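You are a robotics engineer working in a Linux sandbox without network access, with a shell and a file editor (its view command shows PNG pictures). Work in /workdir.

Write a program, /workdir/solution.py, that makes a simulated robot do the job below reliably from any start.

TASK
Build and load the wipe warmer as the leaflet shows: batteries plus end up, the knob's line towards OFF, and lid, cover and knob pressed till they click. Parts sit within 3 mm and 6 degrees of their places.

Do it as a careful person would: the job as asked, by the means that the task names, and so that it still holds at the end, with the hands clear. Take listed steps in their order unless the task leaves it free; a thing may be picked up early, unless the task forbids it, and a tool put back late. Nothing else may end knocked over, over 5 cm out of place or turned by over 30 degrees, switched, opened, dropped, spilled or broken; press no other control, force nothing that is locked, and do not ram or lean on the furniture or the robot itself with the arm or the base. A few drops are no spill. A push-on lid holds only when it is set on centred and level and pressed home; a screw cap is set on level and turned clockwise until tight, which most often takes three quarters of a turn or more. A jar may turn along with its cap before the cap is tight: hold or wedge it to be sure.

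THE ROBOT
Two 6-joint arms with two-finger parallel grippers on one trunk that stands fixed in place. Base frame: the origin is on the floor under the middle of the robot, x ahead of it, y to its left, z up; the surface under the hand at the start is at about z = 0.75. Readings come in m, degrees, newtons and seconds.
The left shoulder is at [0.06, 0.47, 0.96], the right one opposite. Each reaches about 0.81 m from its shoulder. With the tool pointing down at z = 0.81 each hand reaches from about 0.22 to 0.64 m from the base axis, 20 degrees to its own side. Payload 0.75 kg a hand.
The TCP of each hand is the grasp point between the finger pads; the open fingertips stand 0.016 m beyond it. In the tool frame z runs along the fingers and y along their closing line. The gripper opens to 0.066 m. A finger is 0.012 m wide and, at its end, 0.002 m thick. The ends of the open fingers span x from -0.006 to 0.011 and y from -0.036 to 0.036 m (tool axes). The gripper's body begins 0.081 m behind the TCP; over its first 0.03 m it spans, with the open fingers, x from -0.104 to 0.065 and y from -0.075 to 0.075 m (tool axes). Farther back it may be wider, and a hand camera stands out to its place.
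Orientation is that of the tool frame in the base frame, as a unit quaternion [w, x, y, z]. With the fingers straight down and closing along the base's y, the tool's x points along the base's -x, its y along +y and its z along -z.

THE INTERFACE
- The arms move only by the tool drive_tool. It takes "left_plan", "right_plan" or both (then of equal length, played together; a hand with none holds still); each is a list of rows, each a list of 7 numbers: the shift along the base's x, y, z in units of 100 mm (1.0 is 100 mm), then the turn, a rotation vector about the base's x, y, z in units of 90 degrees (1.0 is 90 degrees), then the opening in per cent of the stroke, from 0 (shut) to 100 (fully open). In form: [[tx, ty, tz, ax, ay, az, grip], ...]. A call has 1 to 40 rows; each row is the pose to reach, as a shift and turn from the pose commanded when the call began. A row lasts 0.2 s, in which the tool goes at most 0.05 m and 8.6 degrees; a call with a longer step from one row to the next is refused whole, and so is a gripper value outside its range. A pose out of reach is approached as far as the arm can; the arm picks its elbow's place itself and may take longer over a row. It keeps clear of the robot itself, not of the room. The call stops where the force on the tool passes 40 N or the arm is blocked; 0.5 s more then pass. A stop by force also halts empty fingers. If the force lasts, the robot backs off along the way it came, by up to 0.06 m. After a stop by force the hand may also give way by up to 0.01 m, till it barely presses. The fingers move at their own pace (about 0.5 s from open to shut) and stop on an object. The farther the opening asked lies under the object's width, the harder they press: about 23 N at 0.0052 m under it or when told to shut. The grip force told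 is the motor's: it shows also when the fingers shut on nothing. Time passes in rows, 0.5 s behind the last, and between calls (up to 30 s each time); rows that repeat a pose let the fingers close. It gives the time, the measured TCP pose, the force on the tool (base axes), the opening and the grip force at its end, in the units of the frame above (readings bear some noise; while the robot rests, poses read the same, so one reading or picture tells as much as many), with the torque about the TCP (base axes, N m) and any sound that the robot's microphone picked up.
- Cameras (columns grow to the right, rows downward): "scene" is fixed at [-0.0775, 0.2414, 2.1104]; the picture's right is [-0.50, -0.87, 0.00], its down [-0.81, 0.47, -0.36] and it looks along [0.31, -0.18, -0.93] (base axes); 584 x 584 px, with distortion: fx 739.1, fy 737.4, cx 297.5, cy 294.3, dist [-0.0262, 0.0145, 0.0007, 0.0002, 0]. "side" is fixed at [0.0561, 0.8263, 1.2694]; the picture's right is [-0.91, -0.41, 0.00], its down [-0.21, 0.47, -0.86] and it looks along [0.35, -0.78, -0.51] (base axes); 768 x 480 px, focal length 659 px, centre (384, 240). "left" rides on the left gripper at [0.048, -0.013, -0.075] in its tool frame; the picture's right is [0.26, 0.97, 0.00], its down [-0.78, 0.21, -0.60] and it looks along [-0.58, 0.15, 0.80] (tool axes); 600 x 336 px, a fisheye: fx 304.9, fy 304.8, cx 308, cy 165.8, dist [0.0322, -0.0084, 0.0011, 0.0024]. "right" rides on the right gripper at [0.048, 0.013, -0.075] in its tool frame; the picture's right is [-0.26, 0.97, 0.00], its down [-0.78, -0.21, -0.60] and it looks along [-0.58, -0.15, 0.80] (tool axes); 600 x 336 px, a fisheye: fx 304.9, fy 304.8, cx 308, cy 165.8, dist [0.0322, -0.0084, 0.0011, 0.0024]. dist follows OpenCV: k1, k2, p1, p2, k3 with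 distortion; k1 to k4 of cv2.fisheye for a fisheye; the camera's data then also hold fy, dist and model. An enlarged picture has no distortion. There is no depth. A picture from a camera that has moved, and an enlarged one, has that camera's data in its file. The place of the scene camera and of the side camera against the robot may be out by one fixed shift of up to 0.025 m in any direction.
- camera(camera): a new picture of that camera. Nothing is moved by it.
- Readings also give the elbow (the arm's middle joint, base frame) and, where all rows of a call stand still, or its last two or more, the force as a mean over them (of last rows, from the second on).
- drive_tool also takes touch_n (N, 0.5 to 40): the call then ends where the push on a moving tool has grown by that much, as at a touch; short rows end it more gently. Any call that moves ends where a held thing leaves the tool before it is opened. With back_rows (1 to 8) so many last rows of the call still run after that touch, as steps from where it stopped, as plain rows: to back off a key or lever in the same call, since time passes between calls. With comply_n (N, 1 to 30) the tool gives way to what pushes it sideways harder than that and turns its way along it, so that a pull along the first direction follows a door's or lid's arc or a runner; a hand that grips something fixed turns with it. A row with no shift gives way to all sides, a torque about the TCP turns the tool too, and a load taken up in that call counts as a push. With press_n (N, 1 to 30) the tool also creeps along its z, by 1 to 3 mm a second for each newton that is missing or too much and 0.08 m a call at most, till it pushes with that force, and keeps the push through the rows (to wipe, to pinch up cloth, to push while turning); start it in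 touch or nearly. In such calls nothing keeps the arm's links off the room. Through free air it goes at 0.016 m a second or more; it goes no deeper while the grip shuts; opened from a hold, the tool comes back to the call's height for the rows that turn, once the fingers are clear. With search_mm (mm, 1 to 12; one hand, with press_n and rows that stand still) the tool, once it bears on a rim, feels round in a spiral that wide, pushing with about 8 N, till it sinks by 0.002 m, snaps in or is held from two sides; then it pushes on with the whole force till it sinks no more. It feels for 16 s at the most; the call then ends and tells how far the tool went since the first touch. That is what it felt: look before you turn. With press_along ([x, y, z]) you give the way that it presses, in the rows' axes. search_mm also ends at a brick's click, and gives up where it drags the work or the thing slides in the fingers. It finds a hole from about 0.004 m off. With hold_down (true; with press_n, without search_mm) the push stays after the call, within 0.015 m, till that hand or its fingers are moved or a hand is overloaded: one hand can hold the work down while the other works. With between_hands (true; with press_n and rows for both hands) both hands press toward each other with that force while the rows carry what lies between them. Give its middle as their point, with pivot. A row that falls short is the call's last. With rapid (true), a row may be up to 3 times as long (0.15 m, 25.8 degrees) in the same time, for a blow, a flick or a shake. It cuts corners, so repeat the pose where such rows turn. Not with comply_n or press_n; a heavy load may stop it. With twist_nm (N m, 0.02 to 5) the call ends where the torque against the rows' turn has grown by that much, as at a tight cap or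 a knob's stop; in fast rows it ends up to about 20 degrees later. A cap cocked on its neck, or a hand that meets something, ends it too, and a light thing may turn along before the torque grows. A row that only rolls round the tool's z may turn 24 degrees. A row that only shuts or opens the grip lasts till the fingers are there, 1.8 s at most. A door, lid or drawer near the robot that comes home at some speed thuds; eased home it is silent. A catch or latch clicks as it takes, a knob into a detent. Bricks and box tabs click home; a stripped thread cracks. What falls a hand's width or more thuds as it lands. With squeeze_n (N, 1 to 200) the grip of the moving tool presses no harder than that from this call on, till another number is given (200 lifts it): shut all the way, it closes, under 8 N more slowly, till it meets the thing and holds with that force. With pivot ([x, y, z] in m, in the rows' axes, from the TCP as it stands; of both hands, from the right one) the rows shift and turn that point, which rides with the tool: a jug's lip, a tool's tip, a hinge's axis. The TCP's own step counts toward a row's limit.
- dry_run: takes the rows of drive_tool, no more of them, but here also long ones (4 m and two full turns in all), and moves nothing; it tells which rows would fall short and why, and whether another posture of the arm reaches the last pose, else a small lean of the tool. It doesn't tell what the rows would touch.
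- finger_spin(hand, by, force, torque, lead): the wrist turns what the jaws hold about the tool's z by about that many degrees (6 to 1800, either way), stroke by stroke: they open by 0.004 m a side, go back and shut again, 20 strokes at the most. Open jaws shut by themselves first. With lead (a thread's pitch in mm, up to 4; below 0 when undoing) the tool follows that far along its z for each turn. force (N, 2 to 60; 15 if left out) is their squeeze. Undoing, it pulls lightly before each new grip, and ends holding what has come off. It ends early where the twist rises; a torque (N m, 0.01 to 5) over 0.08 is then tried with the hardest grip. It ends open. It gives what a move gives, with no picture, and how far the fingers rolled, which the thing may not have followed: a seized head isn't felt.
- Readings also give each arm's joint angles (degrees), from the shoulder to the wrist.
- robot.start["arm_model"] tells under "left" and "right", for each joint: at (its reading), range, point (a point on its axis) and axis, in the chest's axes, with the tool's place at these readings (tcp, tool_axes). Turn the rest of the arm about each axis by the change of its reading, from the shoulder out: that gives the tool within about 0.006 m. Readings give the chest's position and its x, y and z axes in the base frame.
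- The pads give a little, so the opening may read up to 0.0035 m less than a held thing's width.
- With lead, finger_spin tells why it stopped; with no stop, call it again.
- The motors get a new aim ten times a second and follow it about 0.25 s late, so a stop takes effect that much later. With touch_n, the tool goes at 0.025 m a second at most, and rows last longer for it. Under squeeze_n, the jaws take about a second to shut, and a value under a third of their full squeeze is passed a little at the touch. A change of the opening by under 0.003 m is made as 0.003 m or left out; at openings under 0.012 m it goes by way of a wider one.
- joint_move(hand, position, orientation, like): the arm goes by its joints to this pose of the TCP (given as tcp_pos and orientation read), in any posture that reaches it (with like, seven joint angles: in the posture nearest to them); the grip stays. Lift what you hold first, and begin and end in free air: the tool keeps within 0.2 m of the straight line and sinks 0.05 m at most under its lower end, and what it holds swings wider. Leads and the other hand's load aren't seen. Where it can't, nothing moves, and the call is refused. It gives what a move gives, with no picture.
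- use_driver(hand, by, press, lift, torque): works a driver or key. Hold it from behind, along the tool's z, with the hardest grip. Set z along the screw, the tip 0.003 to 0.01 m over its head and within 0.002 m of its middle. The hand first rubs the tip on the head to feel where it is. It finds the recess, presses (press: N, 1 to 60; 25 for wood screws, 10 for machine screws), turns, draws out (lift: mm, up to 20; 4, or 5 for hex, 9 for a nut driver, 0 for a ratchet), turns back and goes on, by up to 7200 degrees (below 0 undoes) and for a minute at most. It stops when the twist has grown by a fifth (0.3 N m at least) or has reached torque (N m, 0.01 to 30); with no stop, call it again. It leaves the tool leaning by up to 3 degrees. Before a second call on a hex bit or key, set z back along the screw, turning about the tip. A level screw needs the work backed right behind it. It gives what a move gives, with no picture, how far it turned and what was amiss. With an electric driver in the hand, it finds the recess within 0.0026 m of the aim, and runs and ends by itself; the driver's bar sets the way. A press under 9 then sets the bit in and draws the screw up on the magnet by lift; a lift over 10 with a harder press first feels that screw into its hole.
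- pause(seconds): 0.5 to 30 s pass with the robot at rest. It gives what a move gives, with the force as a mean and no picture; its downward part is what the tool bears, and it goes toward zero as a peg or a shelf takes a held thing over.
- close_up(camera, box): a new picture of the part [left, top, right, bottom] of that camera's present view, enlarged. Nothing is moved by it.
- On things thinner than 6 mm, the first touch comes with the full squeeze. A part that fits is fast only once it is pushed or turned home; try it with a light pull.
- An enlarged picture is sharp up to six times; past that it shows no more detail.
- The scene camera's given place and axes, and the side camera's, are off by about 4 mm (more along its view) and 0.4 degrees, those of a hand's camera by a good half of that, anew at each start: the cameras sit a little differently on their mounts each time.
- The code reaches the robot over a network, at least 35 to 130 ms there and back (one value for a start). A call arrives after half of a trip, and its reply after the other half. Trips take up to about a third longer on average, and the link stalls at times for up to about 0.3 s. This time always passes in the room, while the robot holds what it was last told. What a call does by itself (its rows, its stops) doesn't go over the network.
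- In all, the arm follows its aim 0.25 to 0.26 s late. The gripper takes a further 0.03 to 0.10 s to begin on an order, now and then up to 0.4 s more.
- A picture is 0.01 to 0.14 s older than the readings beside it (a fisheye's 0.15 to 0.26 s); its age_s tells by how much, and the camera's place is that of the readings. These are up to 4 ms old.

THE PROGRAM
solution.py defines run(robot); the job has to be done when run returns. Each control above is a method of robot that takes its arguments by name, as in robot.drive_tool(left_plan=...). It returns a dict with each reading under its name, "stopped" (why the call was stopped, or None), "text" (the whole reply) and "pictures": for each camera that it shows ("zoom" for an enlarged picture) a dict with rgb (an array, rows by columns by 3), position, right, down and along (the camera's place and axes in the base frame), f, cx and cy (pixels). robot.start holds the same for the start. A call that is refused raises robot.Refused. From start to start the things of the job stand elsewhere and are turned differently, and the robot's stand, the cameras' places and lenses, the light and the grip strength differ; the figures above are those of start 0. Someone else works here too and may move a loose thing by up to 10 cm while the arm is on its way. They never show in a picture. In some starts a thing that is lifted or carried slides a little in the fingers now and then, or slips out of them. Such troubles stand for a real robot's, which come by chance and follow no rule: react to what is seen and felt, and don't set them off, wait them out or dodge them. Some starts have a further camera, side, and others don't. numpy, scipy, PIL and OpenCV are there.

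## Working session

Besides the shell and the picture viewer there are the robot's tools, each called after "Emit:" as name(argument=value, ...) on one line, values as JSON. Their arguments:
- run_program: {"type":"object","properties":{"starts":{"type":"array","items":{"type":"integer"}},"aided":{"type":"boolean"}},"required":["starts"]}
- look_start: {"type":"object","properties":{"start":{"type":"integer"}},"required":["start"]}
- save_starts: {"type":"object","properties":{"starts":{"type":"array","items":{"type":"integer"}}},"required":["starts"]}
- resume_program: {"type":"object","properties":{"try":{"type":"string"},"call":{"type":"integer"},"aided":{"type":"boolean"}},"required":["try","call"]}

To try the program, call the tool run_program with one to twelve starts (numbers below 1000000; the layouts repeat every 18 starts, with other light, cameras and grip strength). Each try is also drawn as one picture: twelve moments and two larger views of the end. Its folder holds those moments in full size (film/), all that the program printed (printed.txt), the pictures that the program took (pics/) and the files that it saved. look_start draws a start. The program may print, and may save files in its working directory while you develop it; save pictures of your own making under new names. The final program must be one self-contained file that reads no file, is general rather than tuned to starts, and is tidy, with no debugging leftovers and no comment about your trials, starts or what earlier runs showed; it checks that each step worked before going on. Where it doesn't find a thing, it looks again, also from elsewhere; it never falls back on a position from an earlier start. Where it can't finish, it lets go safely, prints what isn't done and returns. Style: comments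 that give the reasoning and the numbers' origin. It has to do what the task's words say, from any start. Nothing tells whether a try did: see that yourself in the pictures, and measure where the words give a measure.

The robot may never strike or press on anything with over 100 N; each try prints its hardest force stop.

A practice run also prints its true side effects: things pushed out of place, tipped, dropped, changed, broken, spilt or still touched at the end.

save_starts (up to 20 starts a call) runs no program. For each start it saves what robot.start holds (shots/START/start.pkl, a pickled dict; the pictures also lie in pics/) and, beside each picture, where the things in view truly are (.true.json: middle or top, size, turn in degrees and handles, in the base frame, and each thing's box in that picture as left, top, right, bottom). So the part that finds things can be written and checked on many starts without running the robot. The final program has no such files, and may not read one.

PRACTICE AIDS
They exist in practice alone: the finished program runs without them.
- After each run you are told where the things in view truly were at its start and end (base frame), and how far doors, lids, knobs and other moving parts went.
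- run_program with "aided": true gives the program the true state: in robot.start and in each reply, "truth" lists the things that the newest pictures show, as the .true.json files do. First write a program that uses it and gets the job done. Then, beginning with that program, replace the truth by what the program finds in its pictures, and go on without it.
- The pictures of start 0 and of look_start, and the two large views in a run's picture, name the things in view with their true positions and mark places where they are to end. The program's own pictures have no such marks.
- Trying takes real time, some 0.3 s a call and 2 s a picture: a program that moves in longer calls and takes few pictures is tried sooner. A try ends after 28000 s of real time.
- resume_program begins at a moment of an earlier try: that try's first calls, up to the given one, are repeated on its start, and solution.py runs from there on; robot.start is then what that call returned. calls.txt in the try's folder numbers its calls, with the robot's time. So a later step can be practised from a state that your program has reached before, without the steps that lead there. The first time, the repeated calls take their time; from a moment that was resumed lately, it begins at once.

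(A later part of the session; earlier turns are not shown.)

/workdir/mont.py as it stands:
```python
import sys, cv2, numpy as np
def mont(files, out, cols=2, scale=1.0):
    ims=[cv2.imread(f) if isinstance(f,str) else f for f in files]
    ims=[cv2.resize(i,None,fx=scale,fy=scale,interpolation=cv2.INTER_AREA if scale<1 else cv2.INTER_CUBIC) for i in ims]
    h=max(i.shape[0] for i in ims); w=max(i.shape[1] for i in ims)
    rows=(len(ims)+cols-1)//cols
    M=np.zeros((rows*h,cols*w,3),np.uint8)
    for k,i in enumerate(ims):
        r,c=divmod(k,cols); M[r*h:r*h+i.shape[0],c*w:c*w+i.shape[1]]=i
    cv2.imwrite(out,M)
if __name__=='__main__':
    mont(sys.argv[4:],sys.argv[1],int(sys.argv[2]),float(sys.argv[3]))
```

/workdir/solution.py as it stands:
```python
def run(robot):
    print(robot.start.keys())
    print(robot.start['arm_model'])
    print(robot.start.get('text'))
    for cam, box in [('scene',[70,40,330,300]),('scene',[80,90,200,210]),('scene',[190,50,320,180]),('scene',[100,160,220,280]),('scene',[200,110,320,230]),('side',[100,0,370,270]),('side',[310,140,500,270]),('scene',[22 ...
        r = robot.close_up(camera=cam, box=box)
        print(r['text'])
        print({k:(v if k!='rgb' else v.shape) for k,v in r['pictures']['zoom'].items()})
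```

View /workdir/tmp/a.png

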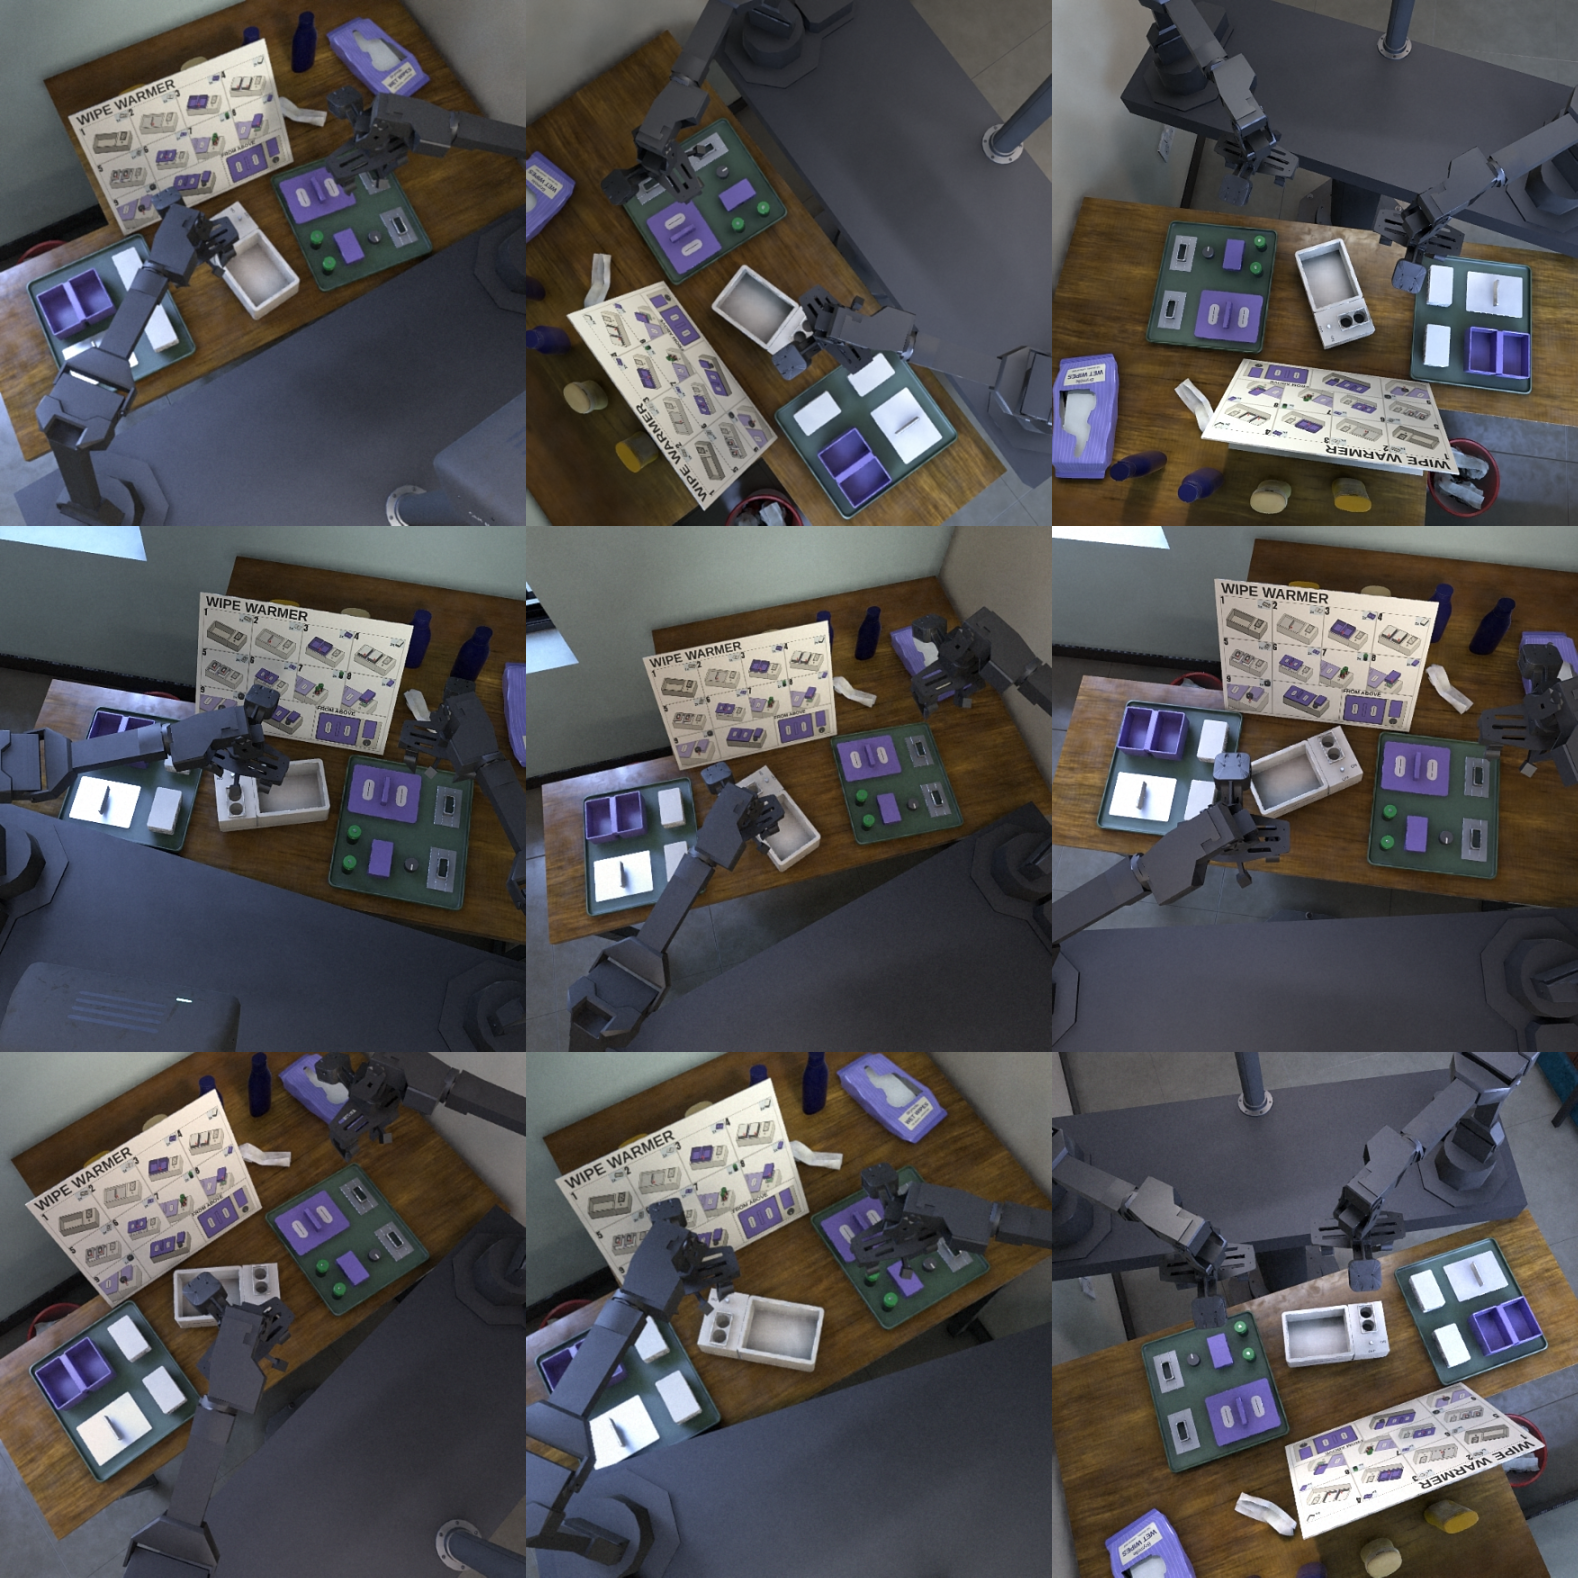

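View /workdir/tmp/b.png

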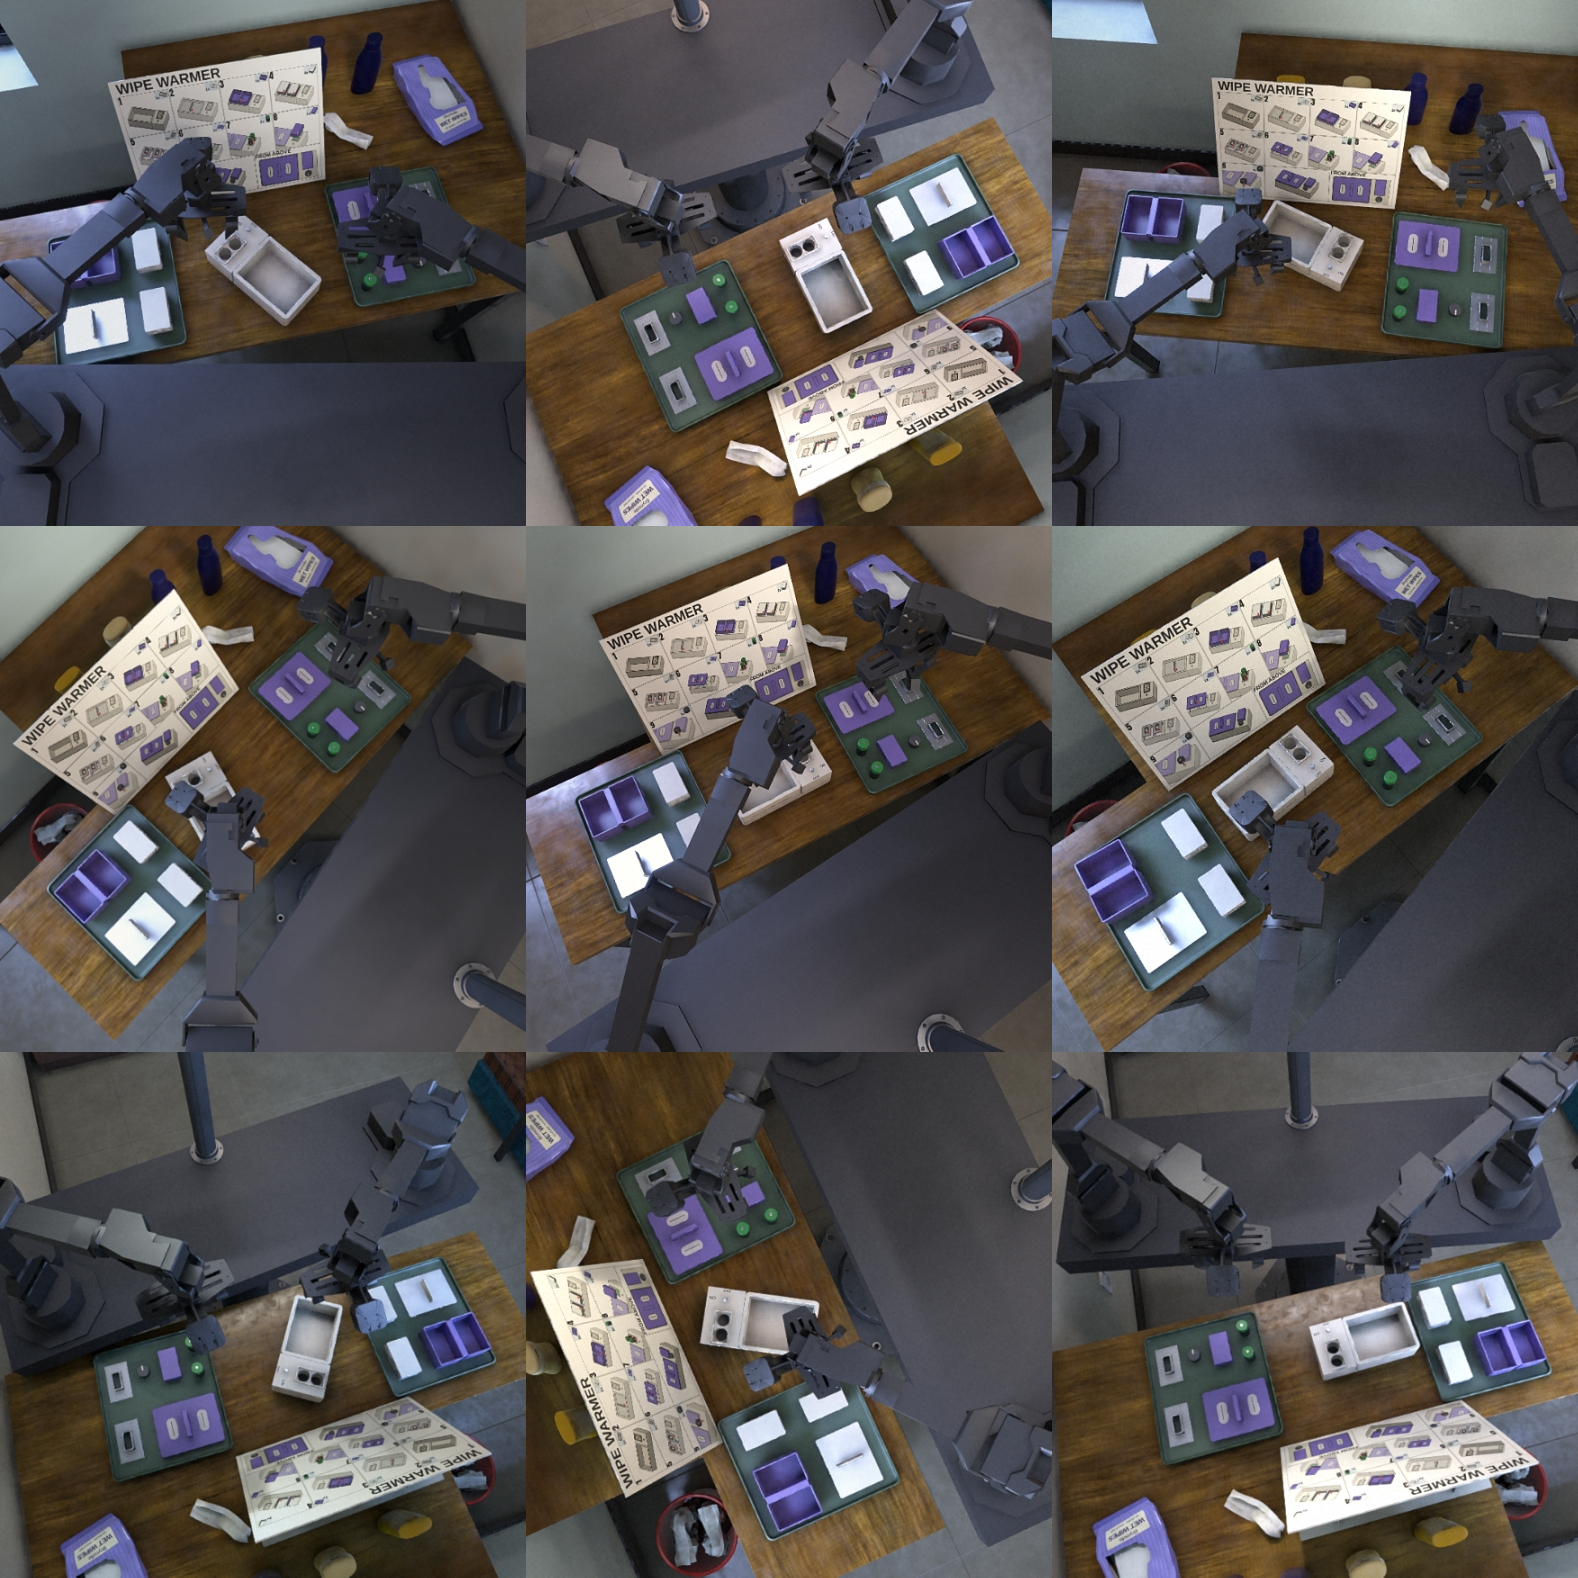

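```bash
cd /workdir; python3 - <<'EOF'
import json,pickle
for s in range(18):
    d=json.load(open(f'shots/{s}/pics/000_scene.true.json'))
    st=pickle.load(open(f'shots/{s}/start.pkl','rb'))
    print('start',s, 'side' in st['pictures'], st['left_tcp_pos'], st['right_tcp_pos'], st['pictures']['scene']['position'], st['pictures']['scene']['f'], st['pictures']['left']['f'], st['pictures']['side']['position'] if 'side' in st['pictures'] else '')
    print('   ', '; '.join(f"{t['name'].split()[-1][:4]} {t['centre'][0]:.2f},{t['centre'][1]:.2f},{t.get('yaw',999):.0f}" for t in d['things'] if t['name'] in ('warmer housing','twin tub','parts tray','wipe warmer leaflet','heat knob')))
sz={}
for s in range(18):
    d=json.load(open(f'shots/{s}/pics/000_scene.true.json'))
    for t in d['things']:
        sz.setdefault(t['name'],set()).add((tuple(t['size']),tuple(t.get('foot_top_z',[])),t.get('tilt')))
for k,v in sz.items(): print(k,list(v)[:3],len(v))
print(st.keys())
EOF
```

```text
start 0 True [0.3324, 0.1182, 0.9828] [0.2974, -0.1918, 1.0893] [-0.0775  0.2414  2.1104] 739.1 304.9 [0.0561 0.8263 1.2694]
    hous 0.38,0.01,6; tub 0.47,0.36,89; knob 0.29,-0.27,-98; tray 0.42,0.31,-93; tray 0.37,-0.25,-98; leaf 0.66,-0.01,-94
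start 1 True [0.3348, 0.1142, 1.0457] [0.4006, -0.276, 1.0422] [0.4141 0.1132 2.2081] 734.4 304.9 [-0.1685  1.0786  1.4459]
    hous 0.41,0.02,108; tub 0.45,0.37,-90; knob 0.31,-0.31,-92; tray 0.39,-0.29,-92; tray 0.38,0.32,-90; leaf 0.65,0.03,-88
start 2 True [0.3725, 0.1879, 0.9839] [0.3267, -0.1326, 0.9836] [0.6742 0.1237 1.8166] 506.4 304.9 [-1.1566  2.1397  1.9517]
    hous 0.46,0.07,38; tub 0.46,0.46,-77; knob 0.46,-0.25,-76; tray 0.40,0.39,-77; tray 0.53,-0.20,-76; leaf 0.71,0.15,-77
start 3 True [0.279, 0.0785, 1.0514] [0.4095, -0.2351, 1.016] [-0.1495 -0.1131  2.1085] 766.5 304.9 [0.7296 0.743  1.3063]
    hous 0.37,0.05,114; tub 0.40,0.40,-83; knob 0.32,-0.27,-84; tray 0.39,-0.23,-84; leaf 0.62,0.07,-83; tray 0.34,0.34,-83
start 4 True [0.3508, 0.0297, 0.9813] [0.3831, -0.3984, 1.0957] [0.0744 0.0803 1.8186] 511.7 304.9 [0.2524 1.1615 1.346 ]
    hous 0.44,-0.06,8; tub 0.62,0.27,-106; knob 0.32,-0.39,-107; tray 0.39,-0.38,-107; tray 0.54,0.24,-106; leaf 0.72,-0.14,-104
start 5 True [0.2855, 0.0464, 1.0534] [0.3993, -0.3797, 1.097] [ 0.1569 -0.0592  1.8243] 559.6 304.9 [0.1433 0.7761 1.2702]
    hous 0.48,-0.05,-69; tub 0.59,0.27,-100; knob 0.33,-0.35,-100; tray 0.41,-0.34,-100; tray 0.52,0.23,-100
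start 6 True [0.2846, 0.048, 1.0565] [0.4266, -0.3734, 1.0361] [0.158  0.1417 1.8288] 545.7 304.9 [0.2222 1.1818 1.3094]
    hous 0.46,-0.04,-131; tub 0.56,0.31,-99; knob 0.30,-0.35,-102; tray 0.37,-0.34,-102
start 7 True [0.3553, 0.2195, 1.0078] [0.3358, -0.11, 0.9829] [0.0351 0.1724 1.8299] 608.6 304.9 [0.7378 0.8257 1.3076]
    hous 0.34,0.13,61; tub 0.38,0.48,-78; knob 0.38,-0.25,-77; tray 0.45,-0.21,-77; leaf 0.63,0.18,-78; tray 0.32,0.42,-78
start 8 True [0.3229, 0.1444, 1.037] [0.3388, -0.0953, 1.0293] [0.6516 0.0268 1.8147] 513.3 304.9 [0.1045 0.3195 1.803 ]
    hous 0.41,0.10,88; tub 0.45,0.49,-79; knob 0.42,-0.22,-80; tray 0.49,-0.18,-80; tray 0.39,0.43,-79; leaf 0.69,0.18,-79
start 9 True [0.3824, 0.167, 0.9829] [0.3314, -0.1224, 0.983] [0.0054 0.0646 1.8138] 567.6 304.9 [0.0065 0.9175 1.1346]
    hous 0.39,0.07,48; tub 0.41,0.46,-78; knob 0.41,-0.27,-79; tray 0.48,-0.23,-79; leaf 0.67,0.15,-79; tray 0.35,0.40,-78
start 10 True [0.3267, 0.1368, 1.0458] [0.3255, -0.136, 1.0203] [ 0.5606 -0.0119  1.8407] 531.8 304.9 [-0.4865  1.3659  1.5415]
    hous 0.46,0.11,-172; tub 0.50,0.45,-82; knob 0.44,-0.24,-82; tray 0.51,-0.20,-82; tray 0.44,0.39,-82; leaf 0.73,0.13,-82
start 11 True [0.3454, 0.0727, 0.9825] [0.4316, -0.3653, 1.0413] [-0.0709 -0.0137  2.1543] 711.8 304.9 [0.113  0.8141 1.2745]
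    hous 0.47,-0.04,-122; tub 0.56,0.32,-99; knob 0.29,-0.35,-102; tray 0.37,-0.34,-102; tray 0.48,0.28,-99
start 12 True [0.3513, 0.0315, 0.9819] [0.3488, -0.3307, 1.0656] [0.2779 0.0394 1.8709] 533.8 304.9 [0.1257 0.7779 1.2986]
    hous 0.45,0.01,-25; tub 0.57,0.30,-98; knob 0.31,-0.39,-101; tray 0.39,-0.38,-101; tray 0.49,0.26,-98; leaf 0.70,-0.07,-98
start 13 True [0.3525, -0.0055, 0.9849] [0.3371, -0.2467, 1.0677] [0.0455 0.1353 1.7933] 520.7 304.9 [0.1094 0.8109 1.1939]
    hous 0.40,-0.03,-94; tub 0.54,0.30,-95; knob 0.31,-0.36,-98; tray 0.39,-0.35,-98; leaf 0.69,-0.06,-95; tray 0.47,0.26,-95
start 14 True [0.3431, 0.0813, 0.9824] [0.367, -0.2866, 1.0325] [0.2324 0.1719 1.8234] 585.2 304.9 [0.112  0.8291 1.1127]
    hous 0.53,-0.05,-98; tub 0.63,0.31,163; knob 0.35,-0.34,-103; tray 0.43,-0.33,-103; tray 0.55,0.24,-103
start 15 True [0.3479, 0.0603, 1.0274] [0.2998, -0.1893, 1.0771] [ 0.6131 -0.1827  1.8095] 504.8 304.9 [-0.842   2.4418  1.5829]
    hous 0.37,0.02,-38; tub 0.49,0.35,-95; knob 0.27,-0.35,-97; tray 0.35,-0.34,-97; leaf 0.65,-0.02,-95; tray 0.42,0.31,-95
start 16 True [0.3341, 0.1129, 0.9832] [0.3616, -0.2075, 1.0092] [0.3653 0.1117 2.189 ] 759.2 304.9 [-0.0069  0.8131  1.1631]
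    hous 0.40,0.02,-32; tub 0.49,0.35,-90; knob 0.33,-0.30,-88; tray 0.40,-0.27,-88; tray 0.42,0.30,-90; leaf 0.67,0.00,-90
start 17 True [0.3287, 0.1312, 0.9825] [0.3179, -0.1534, 1.0339] [ 0.7039 -0.0096  1.8   ] 510.2 304.9 [-0.8951  1.6917  1.5986]
    hous 0.41,0.10,-78; tub 0.45,0.43,-80; knob 0.41,-0.29,-79; tray 0.48,-0.25,-79; tray 0.39,0.37,-80; leaf 0.69,0.12,-80Traceback (most recent call last):
  File "<stdin>", line 11, in <module>
KeyError: 'size'
```

```bash
cd /workdir; python3 - <<'EOF'
import json,pickle, numpy as np
sz={}
for s in range(18):
    d=json.load(open(f'shots/{s}/pics/000_scene.true.json'))
    for t in d['things']:
        if 'size' not in t or 'yaw' not in t: 
            if s<3: print(s,t)
            continue
        sz.setdefault(t['name'],set()).add((tuple(t['size']),tuple(t.get('foot_top_z',[])),t.get('tilt')))
for k,v in sz.items(): print(k,list(v)[:3],len(v))
st=pickle.load(open(f'shots/1/start.pkl','rb'))
print(st.keys())
for s in range(0,18):
    st=pickle.load(open(f'shots/{s}/start.pkl','rb'))
    print(s,{k:(v['f'],v['cx'],v['cy'],v['rgb'].shape[:2]) for k,v in st['pictures'].items()}, st['chest position'])
EOF
python3 mont.py tmp/a.png 2 1.3 shots/{0,2,8}/pics/000_{left,right}.png
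```

```text
1 {'name': 'wet wipe', 'centre': [0.678, -0.261, 0.759], 'corners': [[0.733, -0.222, 0.756], [0.707, -0.208, 0.774], [0.618, -0.302, 0.752], [0.647, -0.325, 0.761]], 'top_z': 0.78, 'own_corners': [[0.689, -0.241, 0.756], [0.723, -0.217, 0.753], [0.631, -0.308, 0.772], [0.64, -0.321, 0.75]], 'lies_open': 0.27, 'box': [65, 282, 94, 342]}
warmer housing [((0.226, 0.116, 0.076), (0.75, 0.826), 0)] 1
heater plate [((0.131, 0.097, 0.026), (0.754, 0.78), 0)] 1
twin tub [((0.131, 0.097, 0.044), (0.754, 0.798), 0)] 1
wipe stack [((0.053, 0.089, 0.03), (0.754, 0.784), 0)] 1
press plate [((0.053, 0.089, 0.015), (0.754, 0.769), 0)] 1
battery [((0.026, 0.026, 0.05), (0.754, 0.804), 0)] 1
warmer lid [((0.146, 0.112, 0.032), (0.754, 0.786), 0)] 1
battery cover [((0.043, 0.074, 0.02), (0.754, 0.774), 0)] 1
heat knob [((0.028, 0.028, 0.018), (0.754, 0.772), 0)] 1
parts tray [((0.27, 0.3, 0.014), (0.75, 0.764), 0)] 1
wipe warmer leaflet [((0.42, 0.193, 0.265), (0.75, 1.015), 0)] 1
dict_keys(['stopped', 'text', 't', 'left_tcp_pos', 'left_orientation', 'left_wrist_force', 'left_wrist_torque', 'left_grip_width', 'left_finger_force', 'left_joint angles', 'left_elbow', 'right_tcp_pos', 'right_orientation', 'right_wrist_force', 'right_wrist_torque', 'right_grip_width', 'right_finger_force', 'right_joint angles', 'right_elbow', 'chest position', 'chest axes', 'pictures', 'arm_model'])
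0 {'scene': (739.1, 297.5, 294.3, (584, 584)), 'right': (304.9, 308.0, 165.8, (336, 600)), 'left': (304.9, 308.0, 165.8, (336, 600)), 'side': (659.4, 384.0, 240.0, (480, 768))} [-0.0, 0.0001, 0.9599]
1 {'scene': (734.4, 297.5, 294.3, (584, 584)), 'right': (304.9, 308.0, 165.8, (336, 600)), 'left': (304.9, 308.0, 165.8, (336, 600)), 'side': (659.4, 384.0, 240.0, (480, 768))} [-0.0001, -0.0, 0.96]
2 {'scene': (506.4, 297.5, 294.3, (584, 584)), 'right': (304.9, 308.0, 165.8, (336, 600)), 'left': (304.9, 308.0, 165.8, (336, 600)), 'side': (659.4, 384.0, 240.0, (480, 768))} [0.0001, -0.0002, 0.96]
3 {'scene': (766.5, 297.5, 294.3, (584, 584)), 'right': (304.9, 308.0, 165.8, (336, 600)), 'left': (304.9, 308.0, 165.8, (336, 600)), 'side': (621.7, 384.0, 240.0, (480, 768))} [0.0, 0.0001, 0.9601]
4 {'scene': (511.7, 297.5, 294.3, (584, 584)), 'right': (304.9, 308.0, 165.8, (336, 600)), 'left': (304.9, 308.0, 165.8, (336, 600)), 'side': (659.4, 384.0, 240.0, (480, 768))} [-0.0001, -0.0001, 0.9601]
5 {'scene': (559.6, 297.5, 294.3, (584, 584)), 'right': (304.9, 308.0, 165.8, (336, 600)), 'left': (304.9, 308.0, 165.8, (336, 600)), 'side': (593.9, 384.0, 240.0, (480, 768))} [-0.0, 0.0002, 0.9601]
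6 {'scene': (545.7, 297.5, 294.3, (584, 584)), 'right': (304.9, 308.0, 165.8, (336, 600)), 'left': (304.9, 308.0, 165.8, (336, 600)), 'side': (659.4, 384.0, 240.0, (480, 768))} [-0.0, 0.0001, 0.9597]
7 {'scene': (608.6, 297.5, 294.3, (584, 584)), 'right': (304.9, 308.0, 165.8, (336, 600)), 'left': (304.9, 308.0, 165.8, (336, 600)), 'side': (643.5, 384.0, 240.0, (480, 768))} [0.0001, -0.0001, 0.9599]
8 {'scene': (513.3, 297.5, 294.3, (584, 584)), 'right': (304.9, 308.0, 165.8, (336, 600)), 'left': (304.9, 308.0, 165.8, (336, 600)), 'side': (500.2, 384.0, 240.0, (480, 768))} [-0.0002, 0.0001, 0.9601]
9 {'scene': (567.6, 297.5, 294.3, (584, 584)), 'right': (304.9, 308.0, 165.8, (336, 600)), 'left': (304.9, 308.0, 165.8, (336, 600)), 'side': (606.7, 384.0, 240.0, (480, 768))} [0.0, -0.0001, 0.96]
10 {'scene': (531.8, 297.5, 294.3, (584, 584)), 'right': (304.9, 308.0, 165.8, (336, 600)), 'left': (304.9, 308.0, 165.8, (336, 600)), 'side': (659.4, 384.0, 240.0, (480, 768))} [0.0002, -0.0, 0.9599]
11 {'scene': (711.8, 297.5, 294.3, (584, 584)), 'right': (304.9, 308.0, 165.8, (336, 600)), 'left': (304.9, 308.0, 165.8, (336, 600)), 'side': (586.5, 384.0, 240.0, (480, 768))} [0.0001, 0.0, 0.9598]
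12 {'scene': (533.8, 297.5, 294.3, (584, 584)), 'right': (304.9, 308.0, 165.8, (336, 600)), 'left': (304.9, 308.0, 165.8, (336, 600)), 'side': (588.3, 384.0, 240.0, (480, 768))} [0.0, -0.0002, 0.9601]
13 {'scene': (520.7, 297.5, 294.3, (584, 584)), 'right': (304.9, 308.0, 165.8, (336, 600)), 'left': (304.9, 308.0, 165.8, (336, 600)), 'side': (659.4, 384.0, 240.0, (480, 768))} [0.0002, 0.0001, 0.96]
14 {'scene': (585.2, 297.5, 294.3, (584, 584)), 'right': (304.9, 308.0, 165.8, (336, 600)), 'left': (304.9, 308.0, 165.8, (336, 600)), 'side': (659.4, 384.0, 240.0, (480, 768))} [0.0001, -0.0001, 0.96]
15 {'scene': (504.8, 297.5, 294.3, (584, 584)), 'right': (304.9, 308.0, 165.8, (336, 600)), 'left': (304.9, 308.0, 165.8, (336, 600)), 'side': (659.4, 384.0, 240.0, (480, 768))} [0.0001, 0.0, 0.96]
16 {'scene': (759.2, 297.5, 294.3, (584, 584)), 'right': (304.9, 308.0, 165.8, (336, 600)), 'left': (304.9, 308.0, 165.8, (336, 600)), 'side': (659.4, 384.0, 240.0, (480, 768))} [-0.0, 0.0002, 0.96]
17 {'scene': (510.2, 297.5, 294.3, (584, 584)), 'right': (304.9, 308.0, 165.8, (336, 600)), 'left': (304.9, 308.0, 165.8, (336, 600)), 'side': (659.4, 384.0, 240.0, (480, 768))} [-0.0001, -0.0, 0.96]
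```

View /workdir/tmp/a.png

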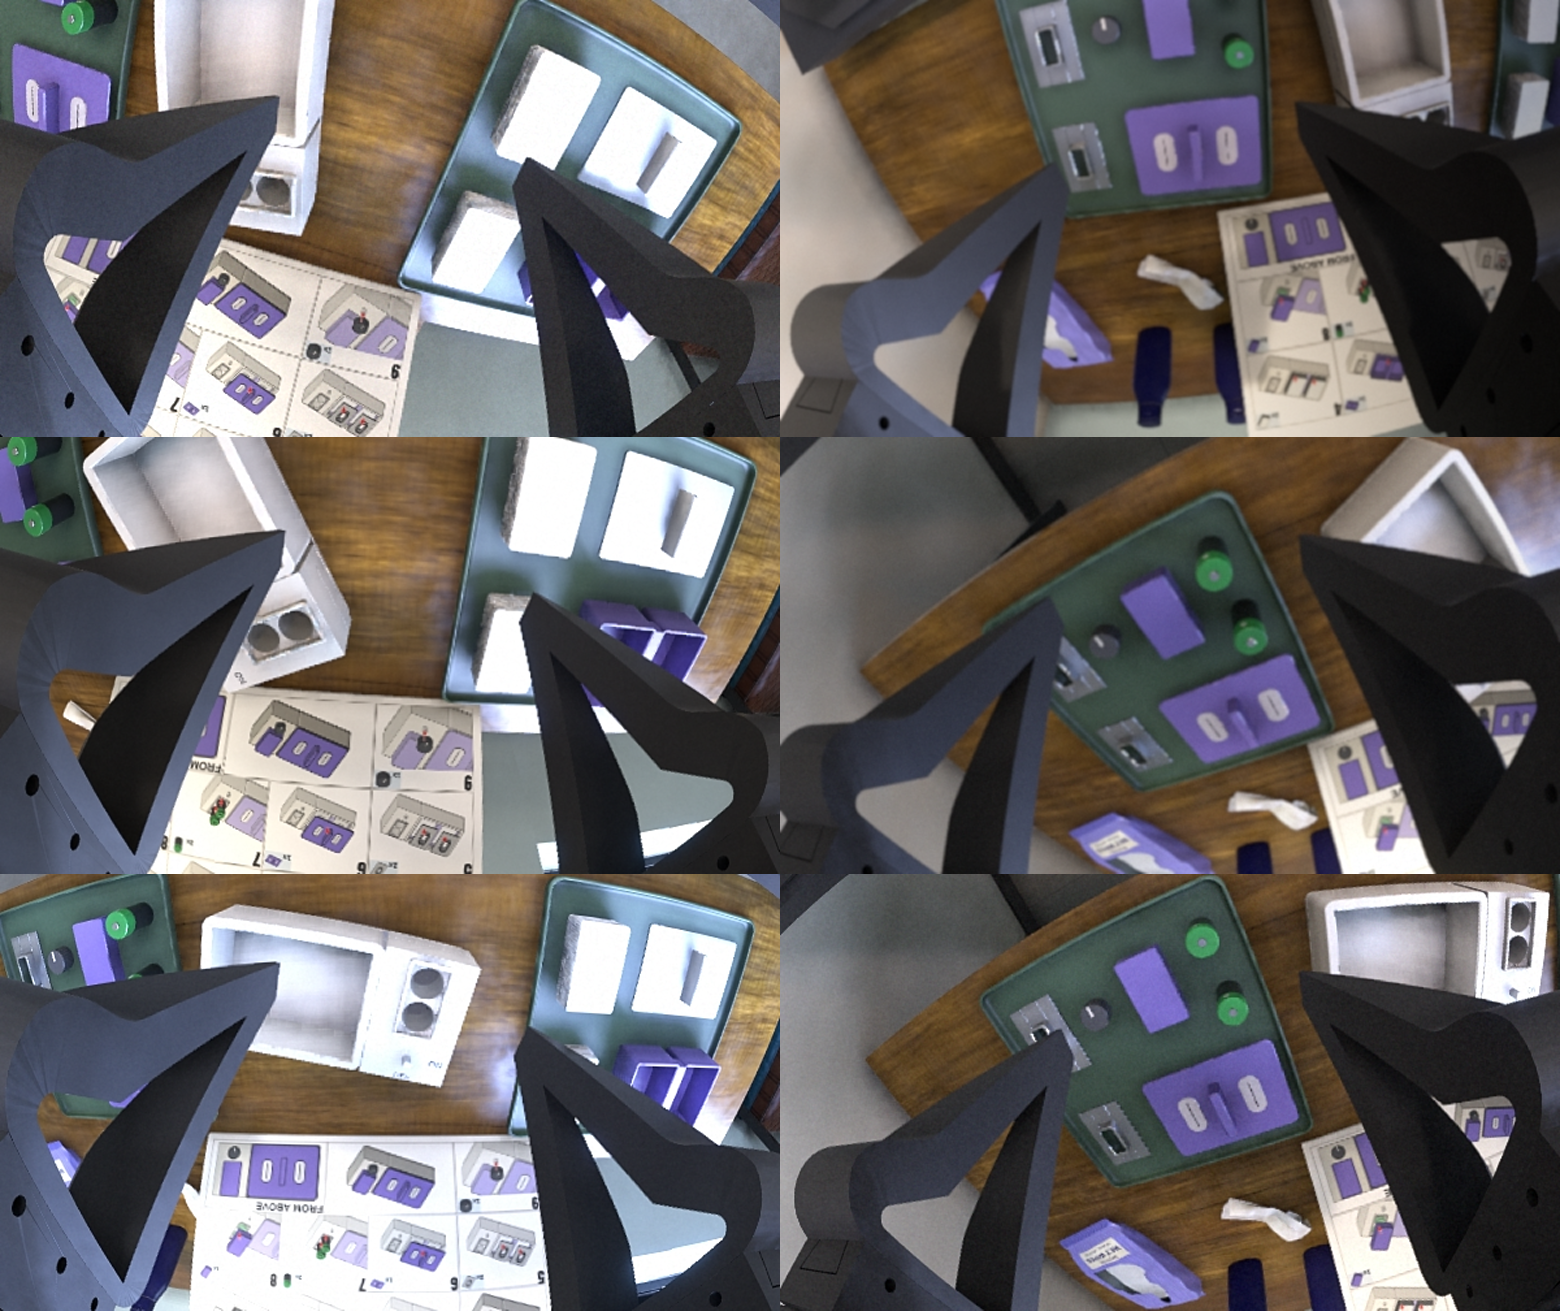

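```bash
cd /workdir; cat > explib.py <<'EOF'
import numpy as np, pickle, time, os
from scipy.spatial.transform import Rotation as Rot
DOWN=np.diag([-1.,1,-1])
def Rz(d): return Rot.from_euler('z',d,degrees=True).as_matrix()
def Ry(d): return Rot.from_euler('y',d,degrees=True).as_matrix()
def Rx(d): return Rot.from_euler('x',d,degrees=True).as_matrix()
class X:
    def __init__(s,robot):
        s.r=robot; s.last=dict(robot.start); s.grip={'left':100,'right':100}; s.log=[]
    def pose(s,h):
        q=s.last[h+'_orientation']
        return np.array(s.last[h+'_tcp_pos']), Rot.from_quat([q[1],q[2],q[3],q[0]]).as_matrix()
    def upd(s,r):
        s.last.update({k:v for k,v in r.items() if k!='pictures'}); return r
    def rel(s,h,d,w=(0,0,0),step=0.04,hold=0,n=None,**kw):
        d=np.array(d,float); w=np.array(w,float)
        n=n or max(1,int(np.ceil(max(np.linalg.norm(d)/step,np.linalg.norm(w)/8))))
        rows=[[*(d*10*k/n),*(w/90*k/n),s.grip[h]] for k in range(1,n+1)]
        rows+= [rows[-1]]*hold
        return s.upd(s.r.drive_tool(**{h+'_plan':[[float(v) for v in r] for r in rows]},**kw))
    def go(s,h,p,R,it=1,**kw):
        for _ in range(it):
            p0,R0=s.pose(h)
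            r=s.rel(h,np.array(p)-p0,Rot.from_matrix(R@R0.T).as_rotvec(degrees=True),**kw)
        return r
    def pic(s,cam,box=None,tag=''):
        r=s.r.camera(camera=cam) if box is None else s.r.close_up(camera=cam,box=[int(b) for b in box])
        p=list(r['pictures'].values())[0]
        s.log.append(dict(tag=tag,cam=cam,box=box,pic=p,state={k:v for k,v in s.last.items() if k not in('pictures',)},truth=r.get('truth')))
        return r
    def save(s): pickle.dump(s.log,open('log.pkl','wb'))
EOF
cat explib.py > solution.py; cat >> solution.py <<'EOF'
def run(robot):
    np.set_printoptions(precision=2,suppress=True,linewidth=200)
    x=X(robot)
    print(os.getcwd(), os.cpu_count())
    print(robot.start['truth'][:2] if isinstance(robot.start['truth'],list) else robot.start['truth'].keys())
    r=x.go('left',[0.3,0.4,1.0],DOWN); print(r['text']); print(r.keys(), r['pictures'].keys())
    h='right'
    tgt=np.array([0.4,-0.1,0.9])
    for i in range(4):
        t0=time.time();r=x.go(h,tgt,DOWN); p,R=x.pose(h)
        print(r['t'],time.time()-t0,(p-tgt)*1000,Rot.from_matrix(R@DOWN.T).as_rotvec(degrees=True),r[h+'_wrist_force'])
    for ax in range(3):
        p0,_=x.pose(h);c=0
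        for d in [1]*8+[-1]*14+[1]*6:
            v=np.zeros(3);v[ax]=d*0.001;c+=d
            r=x.rel(h,v);p,R=x.pose(h)
            print(ax,c,(p-p0)*1000,Rot.from_matrix(R@DOWN.T).as_rotvec(degrees=True),r[h+'_wrist_force'],r[h+'_joint angles'])
    t0=time.time();r=x.pic('right');print(time.time()-t0,r['text'],r.keys())
    t0=time.time();r=x.pic('right',[0,0,600,336]);print(time.time()-t0,r['text'],{k:v for k,v in r['pictures']['zoom'].items() if k!='rgb'})
    r=x.pic('right',[150,0,450,200]);print(r['text'],{k:v for k,v in r['pictures']['zoom'].items() if k!='rgb'})
    r=x.pic('right',[400,0,550,100]);print(r['text'],{k:v for k,v in r['pictures']['zoom'].items() if k!='rgb'})
    x.save()
EOF
```

```text
(no output)
```

Emit:
run_program(starts=[0], aided=true)

```text
start 0: the program ran to its end; ended at 72 s after 93 calls; force stops 0; side effects: none; picture: runs/003_start0/film.png
truly, at the start (base frame, m): warmer housing middle [0.378, 0.006, 0.788], turned 6.0 degrees; heater plate middle [0.353, 0.368, 0.767], turned -93.0 degrees; twin tub middle [0.473, 0.359, 0.776], turned 89.0 degrees; wipe stack middle [0.345, 0.236, 0.769], turned -93.0 degrees; press plate middle [0.288, -0.33, 0.761], turned -98.0 degrees; wipe stack middle [0.485, 0.228, 0.769], turned -93.0 degrees; press plate middle [0.426, -0.35, 0.761], turned -98.0 degrees; battery middle [0.281, -0.139, 0.779], turned -98.0 degrees; battery middle [0.345, -0.148, 0.779], turned -98.0 degrees; warmer lid middle [0.448, -0.216, 0.77], turned -98.0 degrees; battery cover middle [0.301, -0.204, 0.764], turned -98.0 degrees; heat knob middle [0.292, -0.267, 0.763], turned -98.0 degrees; parts tray middle [0.42, 0.314, 0.757], turned -93.0 degrees; parts tray middle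 [0.37, -0.253, 0.757], turned -98.0 degrees; wipe warmer leaflet middle [0.658, -0.01, 0.883], turned -94.0 degrees
truly, at the end (base frame, m): warmer housing middle [0.378, 0.006, 0.788], turned 6.0 degrees; heater plate middle [0.353, 0.368, 0.767], turned -93.0 degrees; twin tub middle [0.473, 0.359, 0.776], turned 89.0 degrees; wipe stack middle [0.345, 0.236, 0.769], turned -93.0 degrees; press plate middle [0.288, -0.33, 0.761], turned -98.0 degrees; wipe stack middle [0.485, 0.228, 0.769], turned -93.0 degrees; press plate middle [0.426, -0.35, 0.761], turned -98.0 degrees; battery middle [0.281, -0.139, 0.779], turned -98.0 degrees; battery middle [0.345, -0.148, 0.779], turned -98.0 degrees; warmer lid middle [0.448, -0.216, 0.77], turned -98.0 degrees; battery cover middle [0.301, -0.204, 0.764], turned -98.0 degrees; heat knob middle [0.292, -0.267, 0.763], turned -98.0 degrees; parts tray middle [0.37, -0.253, 0.757], turned -98.0 degrees; wipe warmer leaflet middle [0.658, -0.01, 0.883], turned -94.0 degrees; parts tray middle [0.42, 0.314, 0.757], turned -93.0 degrees; wet wipe middle [0.659, -0.288, 0.759], its own corners [[0.671, -0.269, 0.756], [0.707, -0.249, 0.753], [0.607, -0.331, 0.772], [0.615, -0.344, 0.75]], 27% lying open
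   0.57 -0.34] [1.5, 1.0, -0.9] [47.2, 33.1, 0.0, 72.0, 0.0, 75.9, 47.6]
2 3 [1.4 2.6 5.6] [-0.69  0.57 -0.46] [1.8, 1.7, -0.1] [47.2, 33.1, 0.0, 71.9, 0.0, 75.8, 47.6]
2 2 [1.6 3.  5.6] [-0.57  0.57 -0.46] [1.9, 0.6, 0.4] [47.2, 33.1, 0.0, 71.9, 0.0, 75.7, 47.6]
2 1 [1.7 3.2 5.6] [-0.46  0.34 -0.34] [-0.3, -0.7, -0.1] [47.2, 33.1, 0.0, 71.9, 0.0, 75.6, 47.6]
2 0 [2.3 3.8 5.6] [-0.34  0.23 -0.46] [2.6, 2.0, 0.4] [47.2, 33.1, 0.0, 71.9, 0.0, 75.4, 47.6]
2 -1 [2.7 4.2 5.6] [-0.23  0.11 -0.46] [3.0, 2.4, 1.3] [47.2, 33.1, 0.0, 71.9, 0.0, 75.2, 47.6]
2 -2 [2.6 4.1 4.1] [-0.23  0.11 -0.46] [2.5, 3.7, 1.3] [47.2, 33.1, 0.0, 72.2, 0.0, 74.9, 47.6]
2 -3 [2.5 4.  3. ] [-0.23  0.11 -0.46] [2.5, 2.3, 1.8] [47.2, 33.1, 0.0, 72.4, 0.0, 74.7, 47.6]
2 -4 [2.3 3.8 2.4] [-0.23  0.11 -0.46] [2.9, 3.2, 1.7] [47.2, 33.1, 0.0, 72.5, 0.0, 74.5, 47.6]
2 -5 [2.2 3.7 1.9] [-0.23  0.11 -0.46] [3.2, 2.4, -0.1] [47.2, 33.1, 0.0, 72.7, 0.0, 74.4, 47.6]
2 -6 [2.5 4.1 1.9] [-0.11  0.   -0.34] [2.2, 1.7, 1.1] [47.2, 33.1, 0.0, 72.7, 0.0, 74.3, 47.6]
2 -5 [2.5 4.1 1.9] [-0.11  0.   -0.34] [2.8, 2.3, 0.6] [47.2, 33.1, 0.0, 72.7, 0.0, 74.3, 47.6]
2 -4 [2.4 3.9 1.9] [-0.11  0.   -0.34] [0.6, 1.0, 0.8] [47.2, 33.1, 0.0, 72.7, 0.0, 74.3, 47.6]
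2 -3 [2.1 3.6 1.9] [-0.23  0.11 -0.34] [2.0, 2.9, -0.1] [47.2, 33.1, 0.0, 72.7, 0.0, 74.4, 47.6]
2 -2 [1.2 2.6 1.9] [-0.46  0.46 -0.46] [0.1, -1.6, -0.6] [47.2, 33.1, 0.0, 72.7, 0.0, 74.8, 47.6]
2 -1 [0.4 1.6 1.9] [-0.69  0.57 -0.34] [-1.9, -2.2, -0.4] [47.2, 33.1, 0.0, 72.7, 0.0, 75.1, 47.6]
2 0 [0.4 1.6 1.9] [-0.69  0.57 -0.34] [-2.6, -1.8, -0.7] [47.2, 33.1, 0.0, 72.7, 0.0, 75.1, 47.6]
1.0842080116271973 taken dict_keys(['stopped', 'text', 'taken', 'truth', 'pictures'])
0.8506481647491455 0.58 times; it has an f, cx and cy of its own {'position': array([ 0.35, -0.09,  0.97]), 'right': array([ 0.26,  0.96, -0.01]), 'down': array([ 0.78, -0.21,  0.59]), 'along': array([ 0.57, -0.17, -0.81]), 'f': 177.5, 'cx': 316.8, 'cy': 296.8, 'age_s': 0.236}
1.66 times; it has an f, cx and cy of its own {'position': array([ 0.35, -0.09,  0.97]), 'right': array([ 0.26,  0.96, -0.01]), 'down': array([ 0.78, -0.21,  0.59]), 'along': array([ 0.57, -0.17, -0.81]), 'f': 506.8, 'cx': 318.8, 'cy': 436.1, 'age_s': 0.25}
2.42 times; it has an f, cx and cy of its own {'position': array([ 0.35, -0.09,  0.97]), 'right': array([ 0.26,  0.96, -0.01]), 'down': array([ 0.78, -0.21,  0.59]), 'along': array([ 0.57, -0.17, -0.81]), 'f': 737.9, 'cx': -232.6, 'cy': 668.2, 'age_s': 0.229}
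```

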